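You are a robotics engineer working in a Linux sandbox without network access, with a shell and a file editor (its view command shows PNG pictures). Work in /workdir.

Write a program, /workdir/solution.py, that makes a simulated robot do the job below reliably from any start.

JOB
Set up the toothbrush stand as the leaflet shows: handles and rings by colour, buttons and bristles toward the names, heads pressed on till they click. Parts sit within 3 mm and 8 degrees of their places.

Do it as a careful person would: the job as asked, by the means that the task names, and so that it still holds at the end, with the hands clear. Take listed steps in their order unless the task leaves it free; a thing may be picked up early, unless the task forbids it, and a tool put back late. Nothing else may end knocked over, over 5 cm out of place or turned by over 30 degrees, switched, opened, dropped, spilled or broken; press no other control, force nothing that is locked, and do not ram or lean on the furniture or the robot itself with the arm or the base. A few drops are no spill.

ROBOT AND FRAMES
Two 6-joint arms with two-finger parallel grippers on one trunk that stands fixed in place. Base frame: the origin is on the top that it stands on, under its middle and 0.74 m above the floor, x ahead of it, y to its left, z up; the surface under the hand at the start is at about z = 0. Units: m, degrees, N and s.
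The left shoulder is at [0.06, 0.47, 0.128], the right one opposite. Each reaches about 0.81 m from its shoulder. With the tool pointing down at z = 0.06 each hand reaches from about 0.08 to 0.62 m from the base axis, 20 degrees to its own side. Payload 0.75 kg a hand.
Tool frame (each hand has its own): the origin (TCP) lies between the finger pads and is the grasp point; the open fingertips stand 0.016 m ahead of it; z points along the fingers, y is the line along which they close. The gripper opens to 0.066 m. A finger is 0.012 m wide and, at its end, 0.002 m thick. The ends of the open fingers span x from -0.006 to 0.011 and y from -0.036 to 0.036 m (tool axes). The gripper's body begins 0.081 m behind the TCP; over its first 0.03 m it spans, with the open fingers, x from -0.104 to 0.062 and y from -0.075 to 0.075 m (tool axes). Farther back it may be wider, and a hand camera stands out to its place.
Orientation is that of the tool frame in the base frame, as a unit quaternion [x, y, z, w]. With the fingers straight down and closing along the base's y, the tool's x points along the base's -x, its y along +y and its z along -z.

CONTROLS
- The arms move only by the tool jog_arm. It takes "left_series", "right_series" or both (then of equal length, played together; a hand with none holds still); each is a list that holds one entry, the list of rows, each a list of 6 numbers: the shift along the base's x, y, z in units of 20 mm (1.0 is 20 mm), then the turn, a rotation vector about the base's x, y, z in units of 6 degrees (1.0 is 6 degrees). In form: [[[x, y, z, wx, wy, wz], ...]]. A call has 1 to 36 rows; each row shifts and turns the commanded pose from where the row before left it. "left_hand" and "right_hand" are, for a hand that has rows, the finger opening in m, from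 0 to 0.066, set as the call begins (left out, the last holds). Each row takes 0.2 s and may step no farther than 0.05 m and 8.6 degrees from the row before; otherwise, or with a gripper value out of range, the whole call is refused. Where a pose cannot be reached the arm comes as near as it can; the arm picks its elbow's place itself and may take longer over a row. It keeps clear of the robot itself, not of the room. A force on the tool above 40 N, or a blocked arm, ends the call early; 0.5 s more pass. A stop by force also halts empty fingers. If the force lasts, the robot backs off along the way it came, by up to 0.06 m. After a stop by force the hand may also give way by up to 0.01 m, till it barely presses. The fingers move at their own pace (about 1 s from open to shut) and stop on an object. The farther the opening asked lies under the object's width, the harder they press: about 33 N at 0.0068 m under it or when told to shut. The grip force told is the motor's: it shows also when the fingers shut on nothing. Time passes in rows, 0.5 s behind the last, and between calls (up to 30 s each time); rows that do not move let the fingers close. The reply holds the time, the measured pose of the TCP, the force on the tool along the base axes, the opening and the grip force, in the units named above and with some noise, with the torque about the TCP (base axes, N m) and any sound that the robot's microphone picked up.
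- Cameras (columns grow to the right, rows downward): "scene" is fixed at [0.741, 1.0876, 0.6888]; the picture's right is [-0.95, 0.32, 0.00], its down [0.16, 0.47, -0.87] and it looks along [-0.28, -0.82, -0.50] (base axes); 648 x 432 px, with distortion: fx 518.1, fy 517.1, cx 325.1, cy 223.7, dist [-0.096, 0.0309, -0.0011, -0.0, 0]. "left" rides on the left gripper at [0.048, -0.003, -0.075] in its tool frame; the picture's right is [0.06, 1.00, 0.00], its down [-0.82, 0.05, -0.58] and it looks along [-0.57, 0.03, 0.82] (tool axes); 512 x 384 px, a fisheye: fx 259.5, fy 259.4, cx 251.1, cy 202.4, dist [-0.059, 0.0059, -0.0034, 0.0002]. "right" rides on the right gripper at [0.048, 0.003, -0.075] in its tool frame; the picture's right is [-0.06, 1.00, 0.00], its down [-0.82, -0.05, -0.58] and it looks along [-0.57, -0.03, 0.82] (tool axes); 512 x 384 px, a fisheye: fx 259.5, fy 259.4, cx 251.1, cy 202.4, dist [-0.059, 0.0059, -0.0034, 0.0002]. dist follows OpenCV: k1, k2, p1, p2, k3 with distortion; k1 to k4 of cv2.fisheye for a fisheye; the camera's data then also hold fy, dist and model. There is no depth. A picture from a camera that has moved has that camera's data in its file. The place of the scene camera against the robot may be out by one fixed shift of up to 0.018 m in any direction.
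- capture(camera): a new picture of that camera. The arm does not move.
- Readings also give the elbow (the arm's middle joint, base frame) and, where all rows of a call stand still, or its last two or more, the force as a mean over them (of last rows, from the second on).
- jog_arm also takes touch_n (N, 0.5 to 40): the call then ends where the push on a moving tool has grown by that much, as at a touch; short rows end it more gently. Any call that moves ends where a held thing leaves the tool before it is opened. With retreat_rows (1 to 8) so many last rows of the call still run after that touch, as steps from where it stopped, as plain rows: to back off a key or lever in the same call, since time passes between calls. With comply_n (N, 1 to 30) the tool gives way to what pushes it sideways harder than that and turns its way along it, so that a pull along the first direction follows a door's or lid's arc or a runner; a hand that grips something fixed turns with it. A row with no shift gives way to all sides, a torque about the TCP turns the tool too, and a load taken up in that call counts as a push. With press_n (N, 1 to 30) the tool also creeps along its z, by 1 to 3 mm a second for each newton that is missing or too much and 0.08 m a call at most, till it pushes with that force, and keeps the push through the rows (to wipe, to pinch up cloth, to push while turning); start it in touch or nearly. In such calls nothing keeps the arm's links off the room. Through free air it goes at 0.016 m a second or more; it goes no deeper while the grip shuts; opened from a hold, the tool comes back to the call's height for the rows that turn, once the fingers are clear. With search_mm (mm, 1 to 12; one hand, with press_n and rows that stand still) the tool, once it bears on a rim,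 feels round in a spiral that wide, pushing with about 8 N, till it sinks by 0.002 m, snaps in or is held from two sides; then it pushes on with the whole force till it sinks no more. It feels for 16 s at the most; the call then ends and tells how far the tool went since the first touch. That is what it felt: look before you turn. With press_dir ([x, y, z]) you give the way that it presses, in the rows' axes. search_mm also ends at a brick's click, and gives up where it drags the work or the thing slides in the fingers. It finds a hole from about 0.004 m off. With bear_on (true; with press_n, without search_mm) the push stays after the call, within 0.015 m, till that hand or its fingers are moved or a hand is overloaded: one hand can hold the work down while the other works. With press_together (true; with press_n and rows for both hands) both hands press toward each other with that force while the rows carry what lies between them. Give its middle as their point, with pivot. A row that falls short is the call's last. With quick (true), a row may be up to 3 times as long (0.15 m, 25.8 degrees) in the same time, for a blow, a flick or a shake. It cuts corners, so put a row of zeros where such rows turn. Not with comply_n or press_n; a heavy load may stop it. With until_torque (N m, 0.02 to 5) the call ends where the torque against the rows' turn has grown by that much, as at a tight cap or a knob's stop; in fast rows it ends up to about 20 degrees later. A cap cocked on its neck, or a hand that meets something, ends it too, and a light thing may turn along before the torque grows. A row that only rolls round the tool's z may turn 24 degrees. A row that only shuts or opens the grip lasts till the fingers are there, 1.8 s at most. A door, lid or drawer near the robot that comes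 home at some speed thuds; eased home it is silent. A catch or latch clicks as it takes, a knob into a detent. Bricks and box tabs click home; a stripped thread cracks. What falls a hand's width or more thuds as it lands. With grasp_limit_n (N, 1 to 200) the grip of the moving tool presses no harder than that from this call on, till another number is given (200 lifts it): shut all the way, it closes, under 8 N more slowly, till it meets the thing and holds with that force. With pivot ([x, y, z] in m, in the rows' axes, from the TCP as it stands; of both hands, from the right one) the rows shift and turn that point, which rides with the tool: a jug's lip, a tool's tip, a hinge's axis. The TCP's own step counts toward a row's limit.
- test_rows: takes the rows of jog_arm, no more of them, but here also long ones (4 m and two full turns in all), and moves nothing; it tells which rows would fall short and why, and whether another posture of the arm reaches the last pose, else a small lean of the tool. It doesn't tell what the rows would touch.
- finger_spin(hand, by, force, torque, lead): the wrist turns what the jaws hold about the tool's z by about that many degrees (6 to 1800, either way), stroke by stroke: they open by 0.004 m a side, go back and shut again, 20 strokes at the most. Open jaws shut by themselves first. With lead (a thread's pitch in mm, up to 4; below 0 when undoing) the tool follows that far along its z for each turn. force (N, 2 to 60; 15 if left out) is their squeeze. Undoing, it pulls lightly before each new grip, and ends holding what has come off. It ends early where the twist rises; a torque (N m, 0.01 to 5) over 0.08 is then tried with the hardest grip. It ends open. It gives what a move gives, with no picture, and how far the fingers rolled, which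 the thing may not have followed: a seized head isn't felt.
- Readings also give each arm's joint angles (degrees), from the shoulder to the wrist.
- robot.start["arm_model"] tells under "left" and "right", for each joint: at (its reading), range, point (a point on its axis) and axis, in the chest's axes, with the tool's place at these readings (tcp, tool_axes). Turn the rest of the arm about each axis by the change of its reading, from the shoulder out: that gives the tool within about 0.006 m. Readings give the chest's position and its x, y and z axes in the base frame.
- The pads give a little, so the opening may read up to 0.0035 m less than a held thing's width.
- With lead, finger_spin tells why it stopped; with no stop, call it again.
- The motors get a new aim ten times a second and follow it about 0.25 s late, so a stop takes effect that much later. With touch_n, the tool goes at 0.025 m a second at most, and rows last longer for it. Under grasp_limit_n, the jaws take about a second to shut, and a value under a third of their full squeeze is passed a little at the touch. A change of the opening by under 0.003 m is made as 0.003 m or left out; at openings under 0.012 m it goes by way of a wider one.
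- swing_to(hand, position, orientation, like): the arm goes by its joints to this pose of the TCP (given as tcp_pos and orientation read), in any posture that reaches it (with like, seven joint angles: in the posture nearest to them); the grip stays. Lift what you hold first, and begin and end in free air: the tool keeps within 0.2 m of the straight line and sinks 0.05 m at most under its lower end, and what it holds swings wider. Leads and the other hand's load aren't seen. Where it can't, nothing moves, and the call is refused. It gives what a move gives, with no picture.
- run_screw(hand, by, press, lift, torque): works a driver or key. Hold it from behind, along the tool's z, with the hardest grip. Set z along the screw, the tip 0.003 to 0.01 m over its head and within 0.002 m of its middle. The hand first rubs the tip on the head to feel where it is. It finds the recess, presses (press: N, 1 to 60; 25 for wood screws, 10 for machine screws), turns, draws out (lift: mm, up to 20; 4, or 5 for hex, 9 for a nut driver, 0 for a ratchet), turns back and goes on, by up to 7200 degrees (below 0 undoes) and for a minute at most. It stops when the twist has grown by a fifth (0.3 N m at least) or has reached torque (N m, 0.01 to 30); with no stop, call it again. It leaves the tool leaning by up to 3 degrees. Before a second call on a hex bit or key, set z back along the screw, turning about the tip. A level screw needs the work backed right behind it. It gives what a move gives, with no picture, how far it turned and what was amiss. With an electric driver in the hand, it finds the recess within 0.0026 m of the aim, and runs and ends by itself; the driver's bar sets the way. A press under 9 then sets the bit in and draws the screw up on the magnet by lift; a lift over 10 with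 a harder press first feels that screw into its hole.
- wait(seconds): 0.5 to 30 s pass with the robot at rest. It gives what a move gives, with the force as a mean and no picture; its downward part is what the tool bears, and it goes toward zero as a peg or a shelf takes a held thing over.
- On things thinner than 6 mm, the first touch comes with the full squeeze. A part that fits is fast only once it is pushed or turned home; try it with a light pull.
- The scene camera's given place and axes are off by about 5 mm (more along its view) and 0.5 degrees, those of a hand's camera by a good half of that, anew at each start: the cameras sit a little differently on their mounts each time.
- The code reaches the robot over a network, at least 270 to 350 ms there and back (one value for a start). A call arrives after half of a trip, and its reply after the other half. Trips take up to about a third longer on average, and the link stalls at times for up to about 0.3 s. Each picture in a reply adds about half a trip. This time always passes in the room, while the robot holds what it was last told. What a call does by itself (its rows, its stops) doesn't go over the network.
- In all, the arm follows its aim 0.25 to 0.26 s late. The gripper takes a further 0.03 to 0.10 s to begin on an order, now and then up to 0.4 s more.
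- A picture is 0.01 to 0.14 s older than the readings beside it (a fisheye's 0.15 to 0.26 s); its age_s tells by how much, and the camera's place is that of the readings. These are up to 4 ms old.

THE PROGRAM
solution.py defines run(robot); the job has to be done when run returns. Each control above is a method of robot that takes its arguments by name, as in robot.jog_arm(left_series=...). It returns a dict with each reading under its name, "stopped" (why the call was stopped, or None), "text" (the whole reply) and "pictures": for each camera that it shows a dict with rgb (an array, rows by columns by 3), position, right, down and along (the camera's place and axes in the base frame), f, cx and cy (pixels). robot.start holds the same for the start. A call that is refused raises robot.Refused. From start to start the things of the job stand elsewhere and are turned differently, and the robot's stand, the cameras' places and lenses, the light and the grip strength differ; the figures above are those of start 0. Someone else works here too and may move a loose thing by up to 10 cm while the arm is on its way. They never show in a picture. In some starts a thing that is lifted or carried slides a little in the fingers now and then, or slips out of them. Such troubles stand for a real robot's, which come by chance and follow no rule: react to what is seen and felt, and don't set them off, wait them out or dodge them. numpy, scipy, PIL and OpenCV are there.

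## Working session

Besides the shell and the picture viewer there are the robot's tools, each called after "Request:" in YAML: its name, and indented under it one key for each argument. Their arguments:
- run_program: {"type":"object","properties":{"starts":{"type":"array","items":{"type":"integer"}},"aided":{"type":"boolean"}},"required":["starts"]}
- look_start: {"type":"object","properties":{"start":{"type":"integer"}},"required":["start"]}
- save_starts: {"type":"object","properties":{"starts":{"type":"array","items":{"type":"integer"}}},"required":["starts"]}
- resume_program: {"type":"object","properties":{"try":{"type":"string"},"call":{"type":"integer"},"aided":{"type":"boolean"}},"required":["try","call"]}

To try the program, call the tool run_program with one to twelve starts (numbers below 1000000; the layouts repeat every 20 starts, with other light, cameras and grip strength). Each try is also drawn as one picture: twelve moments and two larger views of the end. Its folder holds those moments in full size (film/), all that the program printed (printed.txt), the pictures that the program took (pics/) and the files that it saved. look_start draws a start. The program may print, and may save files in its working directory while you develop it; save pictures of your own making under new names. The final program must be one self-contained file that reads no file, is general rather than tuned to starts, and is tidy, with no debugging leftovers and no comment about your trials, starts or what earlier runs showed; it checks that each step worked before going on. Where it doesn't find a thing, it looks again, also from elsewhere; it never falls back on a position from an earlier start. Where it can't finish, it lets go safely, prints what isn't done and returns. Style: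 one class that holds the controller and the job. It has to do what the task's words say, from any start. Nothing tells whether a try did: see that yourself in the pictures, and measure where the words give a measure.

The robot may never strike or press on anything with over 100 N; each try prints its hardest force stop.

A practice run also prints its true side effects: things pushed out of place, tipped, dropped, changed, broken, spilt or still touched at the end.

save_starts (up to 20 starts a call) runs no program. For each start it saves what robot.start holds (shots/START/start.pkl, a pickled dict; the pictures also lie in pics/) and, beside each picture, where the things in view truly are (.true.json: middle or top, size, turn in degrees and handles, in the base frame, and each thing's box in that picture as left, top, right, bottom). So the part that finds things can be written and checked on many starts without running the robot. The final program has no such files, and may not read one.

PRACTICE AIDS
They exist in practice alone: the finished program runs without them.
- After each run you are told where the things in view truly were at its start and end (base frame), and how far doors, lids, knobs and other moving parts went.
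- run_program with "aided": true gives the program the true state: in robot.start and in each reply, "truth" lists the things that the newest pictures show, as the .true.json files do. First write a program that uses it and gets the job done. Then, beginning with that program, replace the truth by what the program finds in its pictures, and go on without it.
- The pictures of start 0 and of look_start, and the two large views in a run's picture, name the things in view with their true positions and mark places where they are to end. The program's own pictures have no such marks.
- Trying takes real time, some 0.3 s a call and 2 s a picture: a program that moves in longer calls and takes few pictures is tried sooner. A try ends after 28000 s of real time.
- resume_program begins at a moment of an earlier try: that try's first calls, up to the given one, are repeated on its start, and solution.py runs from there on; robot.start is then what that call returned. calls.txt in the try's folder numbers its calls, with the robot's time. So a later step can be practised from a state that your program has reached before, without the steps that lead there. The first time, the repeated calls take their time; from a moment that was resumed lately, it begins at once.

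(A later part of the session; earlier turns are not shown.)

View /tmp/s.png

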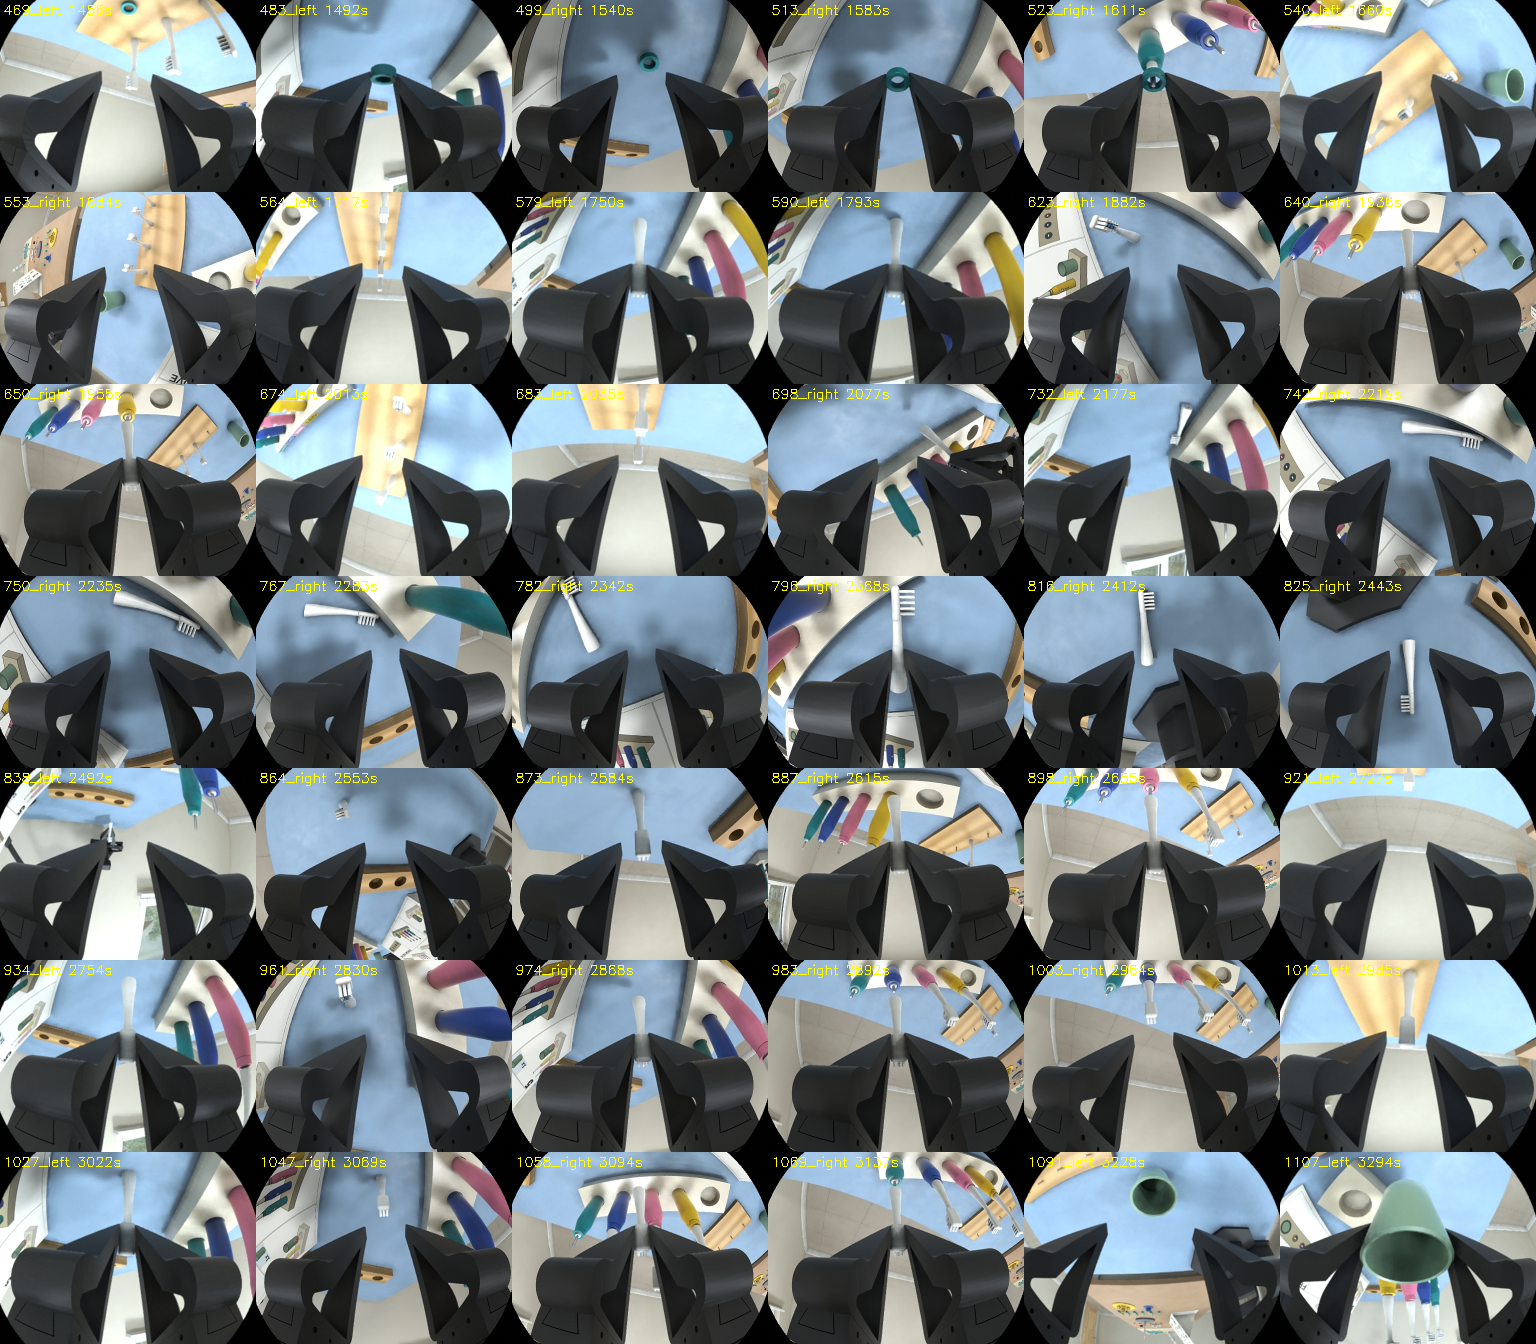

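Request:
run_program:
  starts: [310,311,312,313,314,315,316,317,318,319]

```text
start 310: the program ran to its end; ended at 1774 s after 628 calls; force stops 0; side effects: none; picture: runs/049_start310/film.png
truly, at the start (base frame, m): toothbrush stand middle [0.399, 0.021, 0.015], turned 75.0 degrees; teal brush handle middle [0.416, -0.254, 0.08], turned 72.0 degrees; teal marker ring middle [0.538, 0.298, 0.016], turned 92.0 degrees; blue brush handle middle [0.535, -0.262, 0.08], turned 95.0 degrees; blue marker ring middle [0.241, 0.17, 0.004], turned 94.0 degrees; pink brush handle middle [0.356, -0.249, 0.08], turned 80.0 degrees; pink marker ring middle [0.577, 0.293, 0.016], turned 59.0 degrees; yellow brush handle middle [0.475, -0.258, 0.08], turned 102.0 degrees; yellow marker ring middle [0.527, 0.144, 0.004], turned -164.0 degrees; green rinse cup middle [0.48, 0.495, 0.038], turned 28.0 degrees; fresh brush head middle [0.599, 0.355, 0.052], turned 92.0 degrees; fresh brush head middle [0.539, 0.354, 0.052], turned 92.0 degrees; fresh brush head middle [0.479, 0.352, 0.052], turned 92.0 degrees; fresh brush head middle [0.419, 0.35, 0.052], turned 92.0 degrees; leaflet middle [0.182, -0.077, 0.133], turned 96.0 degrees; handle block middle [0.446, -0.256, 0.012], turned 86.0 degrees
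truly, at the end (base frame, m): toothbrush stand middle [0.399, 0.021, 0.015], turned 75.0 degrees; teal brush handle middle [0.367, -0.1, 0.084], turned 73.0 degrees; teal marker ring middle [0.367, -0.101, 0.132], turned 38.0 degrees; blue brush handle middle [0.381, -0.047, 0.084], turned 73.0 degrees; blue marker ring middle [0.38, -0.047, 0.132], turned 113.0 degrees; pink brush handle middle [0.395, 0.006, 0.084], turned 72.0 degrees; pink marker ring middle [0.396, 0.006, 0.132], turned -133.0 degrees; yellow brush handle middle [0.409, 0.06, 0.084], turned 75.0 degrees; yellow marker ring middle [0.409, 0.06, 0.132], turned 97.0 degrees; green rinse cup middle [0.428, 0.129, 0.048], turned 27.0 degrees; fresh brush head middle [0.411, 0.06, 0.178], turned 75.0 degrees; fresh brush head middle [0.397, 0.005, 0.178], turned 74.0 degrees; fresh brush head middle [0.383, -0.047, 0.178], turned 75.0 degrees; fresh brush head middle [0.369, -0.101, 0.178], turned 74.0 degrees

start 311: the program ran to its end; ended at 2161 s after 724 calls; force stops 0; side effects: none; picture: runs/049_start311/film.png
truly, at the start (base frame, m): toothbrush stand middle [0.171, -0.017, 0.015], turned -96.0 degrees; teal brush handle middle [0.174, 0.231, 0.08], turned -122.0 degrees; teal marker ring middle [0.12, -0.278, 0.016], turned -90.0 degrees; blue brush handle middle [0.06, 0.268, 0.08], turned -99.0 degrees; blue marker ring middle [0.27, -0.091, 0.004], turned -166.0 degrees; pink brush handle middle [0.231, 0.212, 0.08], turned -114.0 degrees; pink marker ring middle [0.174, -0.223, 0.004], turned -54.0 degrees; yellow brush handle middle [0.117, 0.25, 0.08], turned -92.0 degrees; yellow marker ring middle [0.299, -0.204, 0.004], turned 170.0 degrees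; green rinse cup middle [0.242, -0.455, 0.038], turned 162.0 degrees; fresh brush head middle [0.058, -0.333, 0.052], turned -90.0 degrees; fresh brush head middle [0.118, -0.333, 0.052], turned -90.0 degrees; fresh brush head middle [0.178, -0.333, 0.052], turned -90.0 degrees; fresh brush head middle [0.238, -0.333, 0.052], turned -90.0 degrees; leaflet middle [0.451, -0.096, 0.133], turned -93.0 degrees; peg board middle [0.15, -0.305, 0.014], turned -90.0 degrees
truly, at the end (base frame, m): toothbrush stand middle [0.171, -0.017, 0.015], turned -96.0 degrees; teal brush handle middle [0.183, 0.108, 0.084], turned -95.0 degrees; teal marker ring middle [0.183, 0.108, 0.132], turned 19.0 degrees; blue brush handle middle [0.177, 0.054, 0.084], turned -94.0 degrees; blue marker ring middle [0.177, 0.054, 0.132], turned 152.0 degrees; pink brush handle middle [0.173, -0.001, 0.084], turned -93.0 degrees; pink marker ring middle [0.173, -0.001, 0.132], turned -164.0 degrees; yellow brush handle middle [0.167, -0.056, 0.084], turned -97.0 degrees; yellow marker ring middle [0.167, -0.056, 0.132], turned -55.0 degrees; green rinse cup middle [0.16, -0.127, 0.048], turned -31.0 degrees; fresh brush head middle [0.175, 0.054, 0.178], turned -96.0 degrees; fresh brush head middle [0.165, -0.056, 0.178], turned -95.0 degrees; fresh brush head middle [0.181, 0.108, 0.178], turned -96.0 degrees; fresh brush head middle [0.171, -0.001, 0.178], turned -95.0 degrees
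Setback: no room to work on the head
Setback: the right arm did not arrive

start 312: the program ran to its end; ended at 2042 s after 696 calls; force stops 0; side effects: none; picture: runs/049_start312/film.png
truly, at the start (base frame, m): toothbrush stand middle [0.17, 0.06, 0.015], turned -90.0 degrees; teal brush handle middle [0.274, 0.322, 0.08], turned -101.0 degrees; teal marker ring middle [0.133, -0.133, 0.004], turned 99.0 degrees; blue brush handle middle [0.154, 0.317, 0.08], turned -78.0 degrees; blue marker ring middle [0.206, -0.184, 0.016], turned 82.0 degrees; pink brush handle middle [0.334, 0.325, 0.08], turned -93.0 degrees; pink marker ring middle [0.002, -0.239, 0.004], turned -175.0 degrees; yellow brush handle middle [0.214, 0.32, 0.08], turned -71.0 degrees; yellow marker ring middle [0.167, -0.194, 0.016], turned 111.0 degrees; green rinse cup middle [0.266, -0.046, 0.038], turned 39.0 degrees; fresh brush head middle [0.066, -0.283, 0.052], turned -83.0 degrees; fresh brush head middle [0.126, -0.275, 0.052], turned -83.0 degrees; fresh brush head middle [0.185, -0.267, 0.052], turned -83.0 degrees; fresh brush head middle [0.245, -0.26, 0.052], turned -83.0 degrees; leaflet middle [0.435, -0.023, 0.133], turned -87.0 degrees; handle block middle [0.244, 0.321, 0.012], turned -87.0 degrees
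truly, at the end (base frame, m): toothbrush stand middle [0.17, 0.06, 0.015], turned -90.0 degrees; teal brush handle middle [0.17, 0.185, 0.084], turned -91.0 degrees; teal marker ring middle [0.171, 0.186, 0.132], turned -19.0 degrees; blue brush handle middle [0.171, 0.13, 0.084], turned -93.0 degrees; blue marker ring middle [0.171, 0.13, 0.132], turned -28.0 degrees; pink brush handle middle [0.17, 0.075, 0.084], turned -89.0 degrees; pink marker ring middle [0.171, 0.076, 0.132], turned -138.0 degrees; yellow brush handle middle [0.17, 0.019, 0.084], turned -90.0 degrees; yellow marker ring middle [0.17, 0.019, 0.132], turned 54.0 degrees; green rinse cup middle [0.17, -0.052, 0.048], turned -94.0 degrees; fresh brush head middle [0.168, 0.075, 0.178], turned -90.0 degrees; fresh brush head middle [0.168, 0.185, 0.179], turned -91.0 degrees; fresh brush head middle [0.168, 0.13, 0.178], turned -89.0 degrees; fresh brush head middle [0.168, 0.019, 0.178], turned -90.0 degrees

start 313: the program ran to its end; ended at 2574 s after 907 calls; force stops 0; side effects: none; picture: runs/049_start313/film.png
truly, at the start (base frame, m): toothbrush stand middle [0.45, -0.105, 0.015], turned 101.0 degrees; teal brush handle middle [0.399, -0.346, 0.08], turned 59.0 degrees; teal marker ring middle [0.484, 0.166, 0.016], turned -27.0 degrees; blue brush handle middle [0.513, -0.382, 0.08], turned 82.0 degrees; blue marker ring middle [0.326, 0.136, 0.004], turned 161.0 degrees; pink brush handle middle [0.342, -0.328, 0.08], turned 67.0 degrees; pink marker ring middle [0.541, 0.112, 0.004], turned -30.0 degrees; yellow brush handle middle [0.456, -0.364, 0.08], turned 89.0 degrees; yellow marker ring middle [0.458, 0.213, 0.016], turned -20.0 degrees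; green rinse cup middle [0.411, 0.358, 0.038], turned -34.0 degrees; fresh brush head middle [0.56, 0.249, 0.052], turned 92.0 degrees; fresh brush head middle [0.5, 0.246, 0.052], turned 92.0 degrees; fresh brush head middle [0.44, 0.244, 0.052], turned 92.0 degrees; fresh brush head middle [0.38, 0.241, 0.052], turned 92.0 degrees; leaflet middle [0.187, -0.032, 0.133], turned 91.0 degrees; peg board middle [0.469, 0.217, 0.014], turned 92.0 degrees
truly, at the end (base frame, m): toothbrush stand middle [0.45, -0.105, 0.015], turned 101.0 degrees; teal brush handle middle [0.472, -0.228, 0.084], turned 101.0 degrees; teal marker ring middle [0.472, -0.229, 0.132], turned 7.0 degrees; blue brush handle middle [0.463, -0.174, 0.084], turned 100.0 degrees; blue marker ring middle [0.463, -0.174, 0.132], turned 89.0 degrees; pink brush handle middle [0.452, -0.119, 0.084], turned 96.0 degrees; pink marker ring middle [0.452, -0.119, 0.132], turned -128.0 degrees; yellow brush handle middle [0.442, -0.066, 0.084], turned 102.0 degrees; yellow marker ring middle [0.442, -0.066, 0.132], turned 174.0 degrees; green rinse cup middle [0.429, 0.005, 0.048], turned 1.0 degrees; fresh brush head middle [0.475, -0.228, 0.178], turned 100.0 degrees; fresh brush head middle [0.444, -0.066, 0.178], turned 102.0 degrees; fresh brush head middle [0.454, -0.119, 0.178], turned 101.0 degrees; fresh brush head middle [0.465, -0.174, 0.178], turned 101.0 degrees
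Setback: no room to work on the head

start 314: the program ran to its end; ended at 2475 s after 872 calls; force stops 0; side effects: none; picture: runs/049_start314/film.png
truly, at the start (base frame, m): toothbrush stand middle [0.387, -0.092, 0.015], turned 66.0 degrees; teal brush handle middle [0.468, -0.351, 0.08], turned 84.0 degrees; teal marker ring middle [0.501, 0.136, 0.016], turned 69.0 degrees; blue brush handle middle [0.587, -0.336, 0.08], turned 107.0 degrees; blue marker ring middle [0.397, 0.118, 0.016], turned -134.0 degrees; pink brush handle middle [0.408, -0.359, 0.08], turned 92.0 degrees; pink marker ring middle [0.62, 0.048, 0.004], turned 5.0 degrees; yellow brush handle middle [0.527, -0.343, 0.08], turned 114.0 degrees; yellow marker ring middle [0.453, 0.136, 0.016], turned -165.0 degrees; green rinse cup middle [0.393, 0.329, 0.038], turned -74.0 degrees; fresh brush head middle [0.532, 0.216, 0.052], turned 100.0 degrees; fresh brush head middle [0.473, 0.206, 0.052], turned 100.0 degrees; fresh brush head middle [0.414, 0.196, 0.052], turned 100.0 degrees; fresh brush head middle [0.354, 0.186, 0.052], turned 100.0 degrees; leaflet middle [0.165, 0.008, 0.133], turned 88.0 degrees; peg board middle [0.446, 0.173, 0.014], turned 100.0 degrees
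truly, at the end (base frame, m): toothbrush stand middle [0.387, -0.092, 0.015], turned 66.0 degrees; teal brush handle middle [0.336, -0.207, 0.084], turned 65.0 degrees; teal marker ring middle [0.336, -0.206, 0.132], turned -126.0 degrees; blue brush handle middle [0.358, -0.157, 0.084], turned 64.0 degrees; blue marker ring middle [0.358, -0.157, 0.132], turned 115.0 degrees; pink brush handle middle [0.381, -0.107, 0.084], turned 65.0 degrees; pink marker ring middle [0.381, -0.107, 0.132], turned -21.0 degrees; yellow brush handle middle [0.403, -0.056, 0.084], turned 65.0 degrees; yellow marker ring middle [0.403, -0.056, 0.132], turned 132.0 degrees; green rinse cup middle [0.433, 0.01, 0.048], turned -22.0 degrees; fresh brush head middle [0.405, -0.057, 0.178], turned 67.0 degrees; fresh brush head middle [0.383, -0.108, 0.178], turned 66.0 degrees; fresh brush head middle [0.338, -0.208, 0.178], turned 67.0 degrees; fresh brush head middle [0.36, -0.158, 0.178], turned 66.0 degrees

start 315: the program ran to its end; ended at 2100 s after 714 calls; force stops 0; side effects: none; picture: runs/049_start315/film.png
truly, at the start (base frame, m): toothbrush stand middle [0.142, -0.046, 0.015], turned -90.0 degrees; teal brush handle middle [0.174, 0.259, 0.08], turned -85.0 degrees; teal marker ring middle [0.152, -0.281, 0.016], turned 85.0 degrees; blue brush handle middle [0.06, 0.22, 0.08], turned -62.0 degrees; blue marker ring middle [0.26, -0.219, 0.008], turned 9.0 degrees; pink brush handle middle [0.23, 0.279, 0.08], turned -77.0 degrees; pink marker ring middle [-0.001, -0.353, 0.004], turned 92.0 degrees; yellow brush handle middle [0.117, 0.239, 0.08], turned -55.0 degrees; yellow marker ring middle [0.224, -0.263, 0.016], turned 114.0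 degrees; green rinse cup middle [0.255, -0.443, 0.038], turned -13.0 degrees; fresh brush head middle [0.068, -0.328, 0.052], turned -85.0 degrees; fresh brush head middle [0.128, -0.323, 0.052], turned -85.0 degrees; fresh brush head middle [0.187, -0.318, 0.052], turned -85.0 degrees; fresh brush head middle [0.247, -0.313, 0.052], turned -85.0 degrees; peg board middle [0.157, -0.293, 0.014], turned -85.0 degrees; leaflet middle [0.467, -0.127, 0.133], turned -107.0 degrees
truly, at the end (base frame, m): toothbrush stand middle [0.142, -0.045, 0.015], turned -90.0 degrees; teal brush handle middle [0.143, 0.081, 0.084], turned -88.0 degrees; teal marker ring middle [0.142, 0.081, 0.132], turned 180.0 degrees; blue brush handle middle [0.143, 0.025, 0.084], turned -91.0 degrees; blue marker ring middle [0.143, 0.025, 0.132], turned -78.0 degrees; pink brush handle middle [0.141, -0.029, 0.084], turned -90.0 degrees; pink marker ring middle [0.141, -0.029, 0.132], turned -36.0 degrees; yellow brush handle middle [0.142, -0.085, 0.084], turned -89.0 degrees; yellow marker ring middle [0.141, -0.084, 0.132], turned -112.0 degrees; green rinse cup middle [0.142, -0.157, 0.048], turned -62.0 degrees; fresh brush head middle [0.141, 0.025, 0.178], turned -90.0 degrees; fresh brush head middle [0.14, -0.085, 0.178], turned -91.0 degrees; fresh brush head middle [0.14, 0.081, 0.178], turned -92.0 degrees; fresh brush head middle [0.139, -0.029, 0.178], turned -90.0 degrees

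start 316: the program ran to its end; ended at 1844 s after 637 calls; force stops 0; side effects: none; picture: runs/049_start316/film.png
truly, at the start (base frame, m): toothbrush stand middle [0.167, -0.054, 0.015], turned -88.0 degrees; teal brush handle middle [0.206, 0.257, 0.08], turned -73.0 degrees; teal marker ring middle [-0.012, -0.109, 0.004], turned -159.0 degrees; blue brush handle middle [0.104, 0.195, 0.08], turned -50.0 degrees; blue marker ring middle [0.239, -0.206, 0.004], turned 179.0 degrees; pink brush handle middle [0.258, 0.288, 0.08], turned -65.0 degrees; pink marker ring middle [-0.004, -0.18, 0.004], turned -172.0 degrees; yellow brush handle middle [0.155, 0.226, 0.08], turned -43.0 degrees; yellow marker ring middle [0.18, -0.278, 0.016], turned -90.0 degrees; green rinse cup middle [0.378, -0.288, 0.038], turned 115.0 degrees; fresh brush head middle [0.058, -0.333, 0.052], turned -90.0 degrees; fresh brush head middle [0.118, -0.333, 0.052], turned -90.0 degrees; fresh brush head middle [0.178, -0.333, 0.052], turned -90.0 degrees; fresh brush head middle [0.238, -0.333, 0.052], turned -90.0 degrees; handle block middle [0.181, 0.241, 0.012], turned -59.0 degrees; peg board middle [0.15, -0.305, 0.014], turned -90.0 degrees
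truly, at the end (base frame, m): toothbrush stand middle [0.167, -0.054, 0.015], turned -88.0 degrees; teal brush handle middle [0.163, 0.07, 0.084], turned -88.0 degrees; teal marker ring middle [0.163, 0.071, 0.132], turned 136.0 degrees; blue brush handle middle [0.164, 0.016, 0.084], turned -86.0 degrees; blue marker ring middle [0.164, 0.016, 0.132], turned -48.0 degrees; pink brush handle middle [0.167, -0.039, 0.084], turned -92.0 degrees; pink marker ring middle [0.167, -0.039, 0.132], turned -82.0 degrees; yellow brush handle middle [0.167, -0.094, 0.084], turned -89.0 degrees; yellow marker ring middle [0.167, -0.094, 0.132], turned 135.0 degrees; green rinse cup middle [0.17, -0.166, 0.048], turned 142.0 degrees; fresh brush head middle [0.165, -0.094, 0.178], turned -90.0 degrees; fresh brush head middle [0.165, -0.04, 0.178], turned -86.0 degrees; fresh brush head middle [0.161, 0.07, 0.178], turned -88.0 degrees; fresh brush head middle [0.162, 0.016, 0.178], turned -89.0 degrees

start 317: the program ran to its end; ended at 2667 s after 893 calls; force stops 0; side effects: none; picture: runs/049_start317/film.png
truly, at the start (base frame, m): toothbrush stand middle [0.384, -0.036, 0.015], turned 88.0 degrees; teal brush handle middle [0.423, -0.306, 0.08], turned 89.0 degrees; teal marker ring middle [0.487, 0.095, 0.004], turned 141.0 degrees; blue brush handle middle [0.54, -0.278, 0.08], turned 112.0 degrees; blue marker ring middle [0.298, 0.168, 0.004], turned 169.0 degrees; pink brush handle middle [0.364, -0.32, 0.08], turned 97.0 degrees; pink marker ring middle [0.49, 0.154, 0.004], turned -121.0 degrees; yellow brush handle middle [0.481, -0.292, 0.08], turned 119.0 degrees; yellow marker ring middle [0.34, 0.262, 0.016], turned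 -18.0 degrees; green rinse cup middle [0.315, 0.458, 0.038], turned 43.0 degrees; fresh brush head middle [0.501, 0.3, 0.052], turned 87.0 degrees; fresh brush head middle [0.441, 0.304, 0.052], turned 87.0 degrees; fresh brush head middle [0.381, 0.308, 0.052], turned 87.0 degrees; fresh brush head middle [0.321, 0.311, 0.052], turned 87.0 degrees; leaflet middle [0.186, -0.125, 0.133], turned 88.0 degrees; peg board middle [0.407, 0.278, 0.014], turned 87.0 degrees
truly, at the end (base frame, m): toothbrush stand middle [0.384, -0.036, 0.015], turned 88.0 degrees; teal brush handle middle [0.38, -0.162, 0.084], turned 88.0 degrees; teal marker ring middle [0.38, -0.162, 0.132], turned 132.0 degrees; blue brush handle middle [0.382, -0.106, 0.084], turned 86.0 degrees; blue marker ring middle [0.382, -0.106, 0.132], turned -72.0 degrees; pink brush handle middle [0.384, -0.052, 0.084], turned 88.0 degrees; pink marker ring middle [0.383, -0.051, 0.132], turned -81.0 degrees; yellow brush handle middle [0.385, 0.003, 0.084], turned 88.0 degrees; yellow marker ring middle [0.385, 0.004, 0.132], turned 155.0 degrees; green rinse cup middle [0.388, 0.076, 0.048], turned -92.0 degrees; fresh brush head middle [0.382, -0.161, 0.178], turned 88.0 degrees; fresh brush head middle [0.385, -0.106, 0.178], turned 89.0 degrees; fresh brush head middle [0.387, 0.003, 0.178], turned 88.0 degrees; fresh brush head middle [0.386, -0.052, 0.178], turned 87.0 degrees
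Setback: something is not where it was

start 318: the program ran to its end; ended at 2272 s after 806 calls; force stops 0; side effects: none; picture: runs/049_start318/film.png
truly, at the start (base frame, m): toothbrush stand middle [0.481, -0.037, 0.015], turned 80.0 degrees; teal brush handle middle [0.341, -0.371, 0.08], turned 96.0 degrees; teal marker ring middle [0.491, 0.159, 0.016], turned 74.0 degrees; blue brush handle middle [0.453, -0.329, 0.08], turned 119.0 degrees; blue marker ring middle [0.331, 0.202, 0.016], turned 64.0 degrees; pink brush handle middle [0.285, -0.392, 0.08], turned 104.0 degrees; pink marker ring middle [0.635, 0.189, 0.004], turned 129.0 degrees; yellow brush handle middle [0.397, -0.35, 0.08], turned 126.0 degrees; yellow marker ring middle [0.387, 0.193, 0.016], turned -79.0 degrees; green rinse cup middle [0.498, 0.374, 0.038], turned -149.0 degrees; fresh brush head middle [0.545, 0.229, 0.052], turned 87.0 degrees; fresh brush head middle [0.485, 0.232, 0.052], turned 87.0 degrees; fresh brush head middle [0.425, 0.235, 0.052], turned 87.0 degrees; fresh brush head middle [0.365, 0.238, 0.052], turned 87.0 degrees; peg board middle [0.451, 0.206, 0.014], turned 87.0 degrees; leaflet middle [0.209, -0.05, 0.133], turned 91.0 degrees
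truly, at the end (base frame, m): toothbrush stand middle [0.481, -0.037, 0.015], turned 80.0 degrees; teal brush handle middle [0.459, -0.16, 0.084], turned 78.0 degrees; teal marker ring middle [0.46, -0.16, 0.132], turned -1.0 degrees; blue brush handle middle [0.469, -0.106, 0.084], turned 78.0 degrees; blue marker ring middle [0.469, -0.106, 0.132], turned 50.0 degrees; pink brush handle middle [0.478, -0.052, 0.084], turned 79.0 degrees; pink marker ring middle [0.478, -0.052, 0.132], turned -168.0 degrees; yellow brush handle middle [0.489, 0.003, 0.084], turned 81.0 degrees; yellow marker ring middle [0.489, 0.003, 0.132], turned 163.0 degrees; green rinse cup middle [0.502, 0.074, 0.048], turned -109.0 degrees; fresh brush head middle [0.462, -0.16, 0.178], turned 80.0 degrees; fresh brush head middle [0.471, -0.107, 0.178], turned 78.0 degrees; fresh brush head middle [0.492, 0.002, 0.178], turned 78.0 degrees; fresh brush head middle [0.481, -0.052, 0.178], turned 81.0 degrees; handle block middle [0.369, -0.361, 0.012], turned 110.0 degrees

start 319: the program ran to its end; ended at 2382 s after 830 calls; force stops 0; side effects: none; picture: runs/049_start319/film.png
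truly, at the start (base frame, m): toothbrush stand middle [0.446, -0.11, 0.015], turned 102.0 degrees; teal brush handle middle [0.325, -0.352, 0.08], turned 68.0 degrees; teal marker ring middle [0.577, 0.059, 0.004], turned -11.0 degrees; blue brush handle middle [0.444, -0.37, 0.08], turned 91.0 degrees; blue marker ring middle [0.303, 0.109, 0.004], turned -69.0 degrees; pink brush handle middle [0.266, -0.344, 0.08], turned 76.0 degrees; pink marker ring middle [0.553, 0.168, 0.016], turned -101.0 degrees; yellow brush handle middle [0.384, -0.361, 0.08], turned 98.0 degrees; yellow marker ring middle [0.545, 0.129, 0.004], turned 177.0 degrees; green rinse cup middle [0.436, 0.381, 0.038], turned -137.0 degrees; fresh brush head middle [0.558, 0.248, 0.052], turned 94.0 degrees; fresh brush head middle [0.498, 0.245, 0.052], turned 94.0 degrees; fresh brush head middle [0.438, 0.241, 0.052], turned 94.0 degrees; fresh brush head middle [0.378, 0.237, 0.052], turned 94.0 degrees; leaflet middle [0.16, -0.046, 0.133], turned 89.0 degrees; peg board middle [0.468, 0.214, 0.014], turned 94.0 degrees
truly, at the end (base frame, m): toothbrush stand middle [0.446, -0.11, 0.015], turned 102.0 degrees; teal brush handle middle [0.473, -0.231, 0.084], turned 103.0 degrees; teal marker ring middle [0.473, -0.231, 0.132], turned -91.0 degrees; blue brush handle middle [0.461, -0.178, 0.084], turned 101.0 degrees; blue marker ring middle [0.461, -0.178, 0.132], turned -168.0 degrees; pink brush handle middle [0.449, -0.124, 0.084], turned 99.0 degrees; pink marker ring middle [0.449, -0.124, 0.132], turned 144.0 degrees; yellow brush handle middle [0.438, -0.07, 0.084], turned 104.0 degrees; yellow marker ring middle [0.438, -0.07, 0.132], turned 76.0 degrees; green rinse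 cup middle [0.422, -0.001, 0.048], turned 56.0 degrees; fresh brush head middle [0.475, -0.231, 0.178], turned 103.0 degrees; fresh brush head middle [0.463, -0.178, 0.178], turned 103.0 degrees; fresh brush head middle [0.44, -0.07, 0.178], turned 102.0 degrees; fresh brush head middle [0.452, -0.123, 0.178], turned 102.0 degrees
```

```bash
cd /workdir && cmp solution.py runs/049_start310/solution.py && cmp solution.py runs/048_start300/solution.py && echo "same file as tried" && python3 - <<'E'
import numpy as np
# stand(x,y,yaw); handles teal,blue,pink,yellow (x,y,yaw); rings (x,y); heads in the same order (x,y,yaw); cup
D={
310:((399,21,75),[(367,-100,73),(381,-47,73),(395,6,72),(409,60,75)],[(367,-101),(380,-47),(396,6),(409,60)],[(369,-101,74),(383,-47,75),(397,5,74),(411,60,75)],(428,129)),
311:((171,-17,-96),[(183,108,-95),(177,54,-94),(173,-1,-93),(167,-56,-97)],[(183,108),(177,54),(173,-1),(167,-56)],[(181,108,-96),(175,54,-96),(171,-1,-95),(165,-56,-95)],(160,-127)),
312:((170,60,-90),[(170,185,-91),(171,130,-93),(170,75,-89),(170,19,-90)],[(171,186),(171,130),(171,76),(170,19)],[(168,185,-91),(168,130,-89),(168,75,-90),(168,19,-90)],(170,-52)),
313:((450,-105,101),[(472,-228,101),(463,-174,100),(452,-119,96),(442,-66,102)],[(472,-229),(463,-174),(452,-119),(442,-66)],[(475,-228,100),(465,-174,101),(454,-119,101),(444,-66,102)],(429,5)),
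314:((387,-92,66),[(336,-207,65),(358,-157,64),(381,-107,65),(403,-56,65)],[(336,-206),(358,-157),(381,-107),(403,-56)],[(338,-208,67),(360,-158,66),(383,-108,66),(405,-57,67)],(433,10)),
315:((142,-45,-90),[(143,81,-88),(143,25,-91),(141,-29,-90),(142,-85,-89)],[(142,81),(143,25),(141,-29),(141,-84)],[(140,81,-92),(141,25,-90),(139,-29,-90),(140,-85,-91)],(142,-157)),
316:((167,-54,-88),[(163,70,-88),(164,16,-86),(167,-39,-92),(167,-94,-89)],[(163,71),(164,16),(167,-39),(167,-94)],[(161,70,-88),(162,16,-89),(165,-40,-86),(165,-94,-90)],(170,-166)),
317:((384,-36,88),[(380,-162,88),(382,-106,86),(384,-52,88),(385,3,88)],[(380,-162),(382,-106),(383,-51),(385,4)],[(382,-161,88),(385,-106,89),(386,-52,87),(387,3,88)],(388,76)),
318:((481,-37,80),[(459,-160,78),(469,-106,78),(478,-52,79),(489,3,81)],[(460,-160),(469,-106),(478,-52),(489,3)],[(462,-160,80),(471,-107,78),(481,-52,81),(492,2,78)],(502,74)),
319:((446,-110,102),[(473,-231,103),(461,-178,101),(449,-124,99),(438,-70,104)],[(473,-231),(461,-178),(449,-124),(438,-70)],[(475,-231,103),(463,-178,103),(452,-123,102),(440,-70,102)],(422,-1)),
}
seats=np.array([[-125.5,0],[-70.5,0],[-15.5,0],[39.5,0]]); cupseat=np.array([112,0])
for s,(st,h,r,hd,c) in D.items():
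    a=np.radians(st[2]); R=np.array([[np.cos(a),-np.sin(a)],[np.sin(a),np.cos(a)]])
    L=lambda p:(np.array(p,float)[...,:2]-st[:2])@R
    n=lambda v:np.linalg.norm(v,axis=-1).max().round(1)
    print(s,'handle',n(L(h)-seats),'ring',n(L(r)-seats),'head',n(L(hd)-seats-[0,-2.1]),'cup',n(L(c)-cupseat),'mm | yaw',max(abs(p[2]-st[2]) for p in h),max(abs(p[2]-st[2]) for p in hd))
E
grep -n "SOCKET\|CUP_SEAT\|WELL" src/20_shapes.py | head; for s in 310 311 312 313 314 315 316 317 318 319; do echo $s $(cat runs/049_start$s/printed.txt | tr '\n' ';'); done
```

```text
same file as tried
310 handle 0.9 ring 1.0 head 1.4 cup 0.2 mm | yaw 3 1
311 handle 1.6 ring 1.6 head 1.4 cup 1.6 mm | yaw 3 1
312 handle 1.5 ring 1.5 head 1.5 cup 0.0 mm | yaw 3 1
313 handle 2.0 ring 2.1 head 1.3 cup 0.4 mm | yaw 5 1
314 handle 0.9 ring 0.9 head 1.1 cup 0.5 mm | yaw 2 1
315 handle 1.1 ring 1.1 head 1.2 cup 0.0 mm | yaw 2 2
316 handle 1.5 ring 1.5 head 1.6 cup 0.9 mm | yaw 4 2
317 handle 0.7 ring 0.7 head 1.5 cup 0.1 mm | yaw 2 1
318 handle 1.6 ring 1.6 head 2.1 cup 1.7 mm | yaw 2 2
319 handle 2.0 ring 2.0 head 1.9 cup 0.9 mm | yaw 3 1
310
311 Setback: no room to work on the head;Setback: the right arm did not arrive;
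312
313 Setback: no room to work on the head;
314
315
316
317 Setback: something is not where it was;
318
319
```

View /workdir/runs/049_start317/film.png

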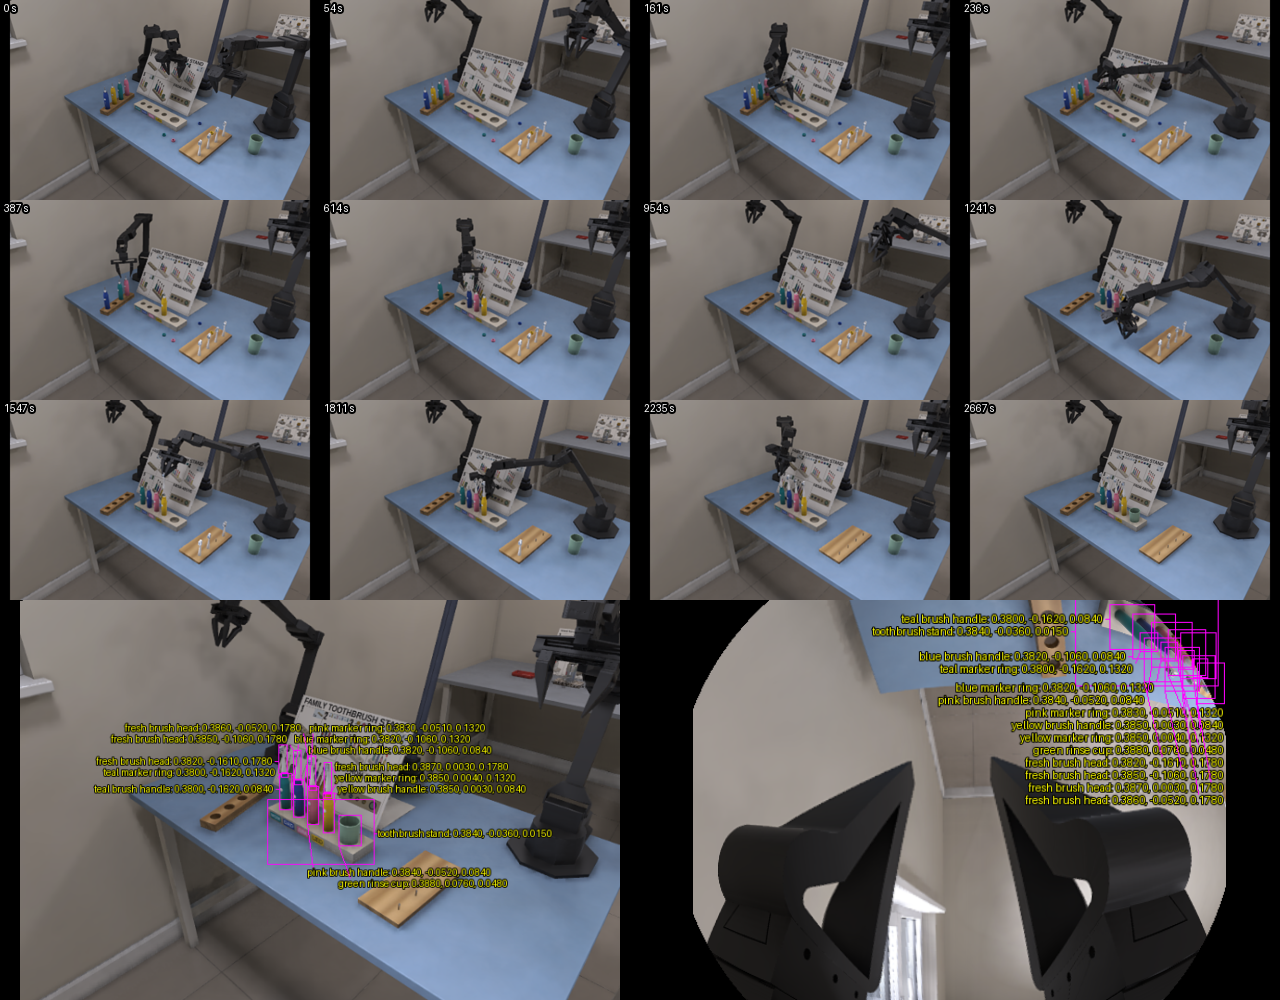

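View /workdir/runs/049_start311/film.png

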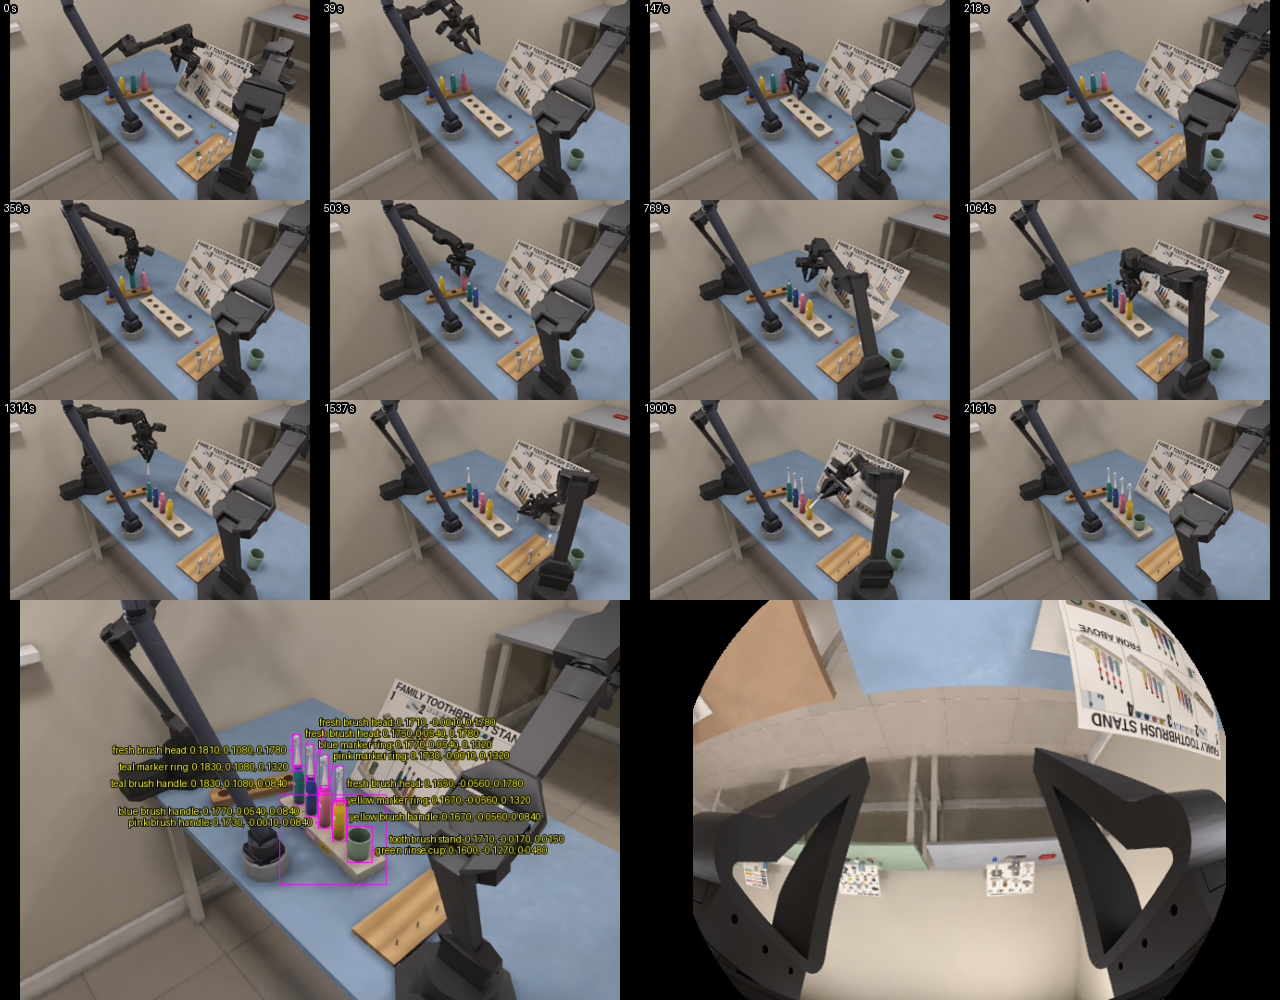

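View /workdir/runs/049_start313/film.png

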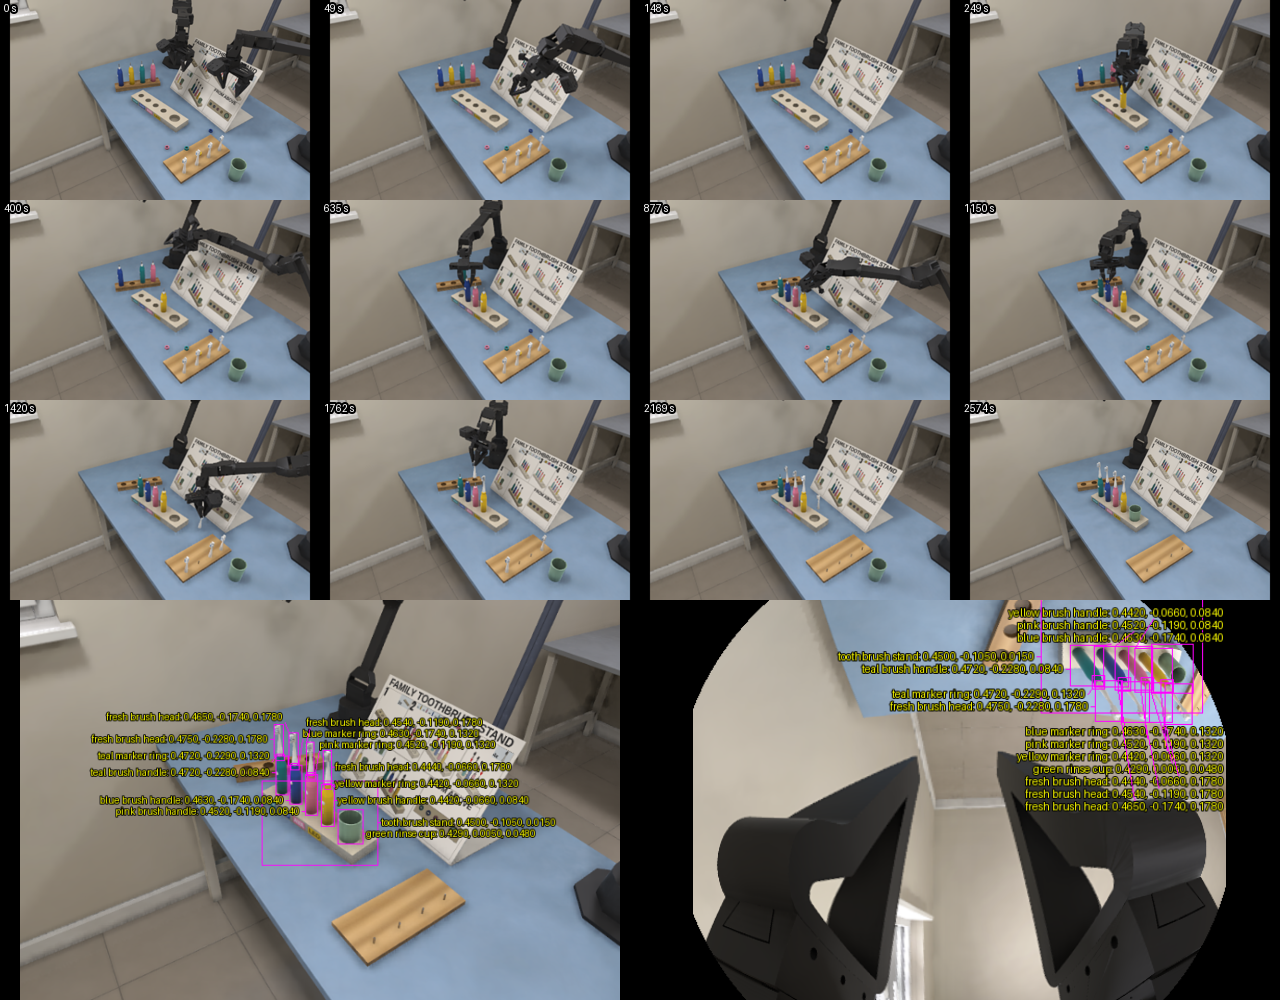

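```bash
cd /workdir && cat > /tmp/strip.py <<'E'
import glob,sys,cv2,numpy as np
run,a,b,out=sys.argv[1],float(sys.argv[2]),float(sys.argv[3]),sys.argv[4]
run='runs/'+run
t={int(l.split()[0]):float(l.split()[1]) for l in open(run+'/calls.txt') if l[0].isdigit()}
num=lambda p:int(p.split('/')[-1].split('_')[0])
ps=[p for p in sorted(glob.glob(run+'/pics/*.png'),key=num) if a<t.get(num(p),0)<b]
print(len(ps))
sel=[ps[int(i)] for i in np.linspace(0,len(ps)-1,42)]
ims=[]
for p in sel:
    im=cv2.resize(cv2.imread(p),(256,192)); cv2.putText(im,f"{p.split('/')[-1][:-4]} {t[num(p)]:.0f}s",(3,14),0,0.45,(0,255,255),1); ims.append(im)
cv2.imwrite(out,np.vstack([np.hstack(ims[i:i+6]) for i in range(0,42,6)]))
E
python3 /tmp/strip.py 049_start317 1800 2600 /tmp/a.png; python3 /tmp/strip.py 049_start311 1080 2080 /tmp/b.png; python3 /tmp/strip.py 048_start300 1150 2200 /tmp/c.png; grep -n -B8 -A2 "did not arrive\|not where it was\|no room to work" solution.py | cut -c1-140
```

```text
68
95
106
1647-            friction = self.friction(hand, q)
1648-            lead = arm.lag[:, 0] + arm.lag[:, 1] * friction * way + SAG * (push - weight_torque(hand, q))
1649-            aims.append(forward(hand, q + lead))
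1650-        self.send(hand, aims, pace, **options)
1651-        if not touching:
1652-            short, moved = q - arm.q, arm.q - before
1653-            if np.abs(short).max() > 8 * DEG:
1654-                self.guess_aim(hand)
1655:                raise Setback(f'the {hand} arm did not arrive')
1656-            slipped = np.sign(moved) * ((way == 0) & (np.abs(moved) > 0.3 * DEG))
1657-            slope = np.c_[np.abs(way + slipped), friction * (way + slipped)]
--
1938-                thing.missed += 3 if thing in wanted and not thing.hand and not self.is_worn(thing) else 1
1939-                thing.unsure = True
1940-            elif thing.verdict == FITTED or (thing.verdict == THERE and not thing.hand):
1941-                thing.missed, thing.excused = 0, False
1942-            if thing.missed > 2 and not thing.hand:
1943-                thing.lost = view.veto = True
1944-        if view.veto:
1945-            self.views = [kept for kept in self.views if kept.veto]
1946:            raise Setback('something is not where it was')
1947-
1948-    @staticmethod
--
2412-            self.line(hand, tool, part.T[:3, 3], step=0.002, touching=True)
2413-            held_up = self.miss(hand, tool, part.T[:3, 3])[2]
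2414-            if (held_up > 0.0018 and lowest(part.kind, self.where(part)) < 0.001) or (held_up > 0.005 and not seen):
2415-                break
2416-        self.ease_off(hand)
2417-
2418-    def confirm_way(self, part, hand, tool):
2419-        if self.merit(hand, part, tool, 4 * DEG) < 0:
2420:            raise Setback(f'no room to work on the {part.name}')
2421-
2422-    def fit_in(self, part, target):
```

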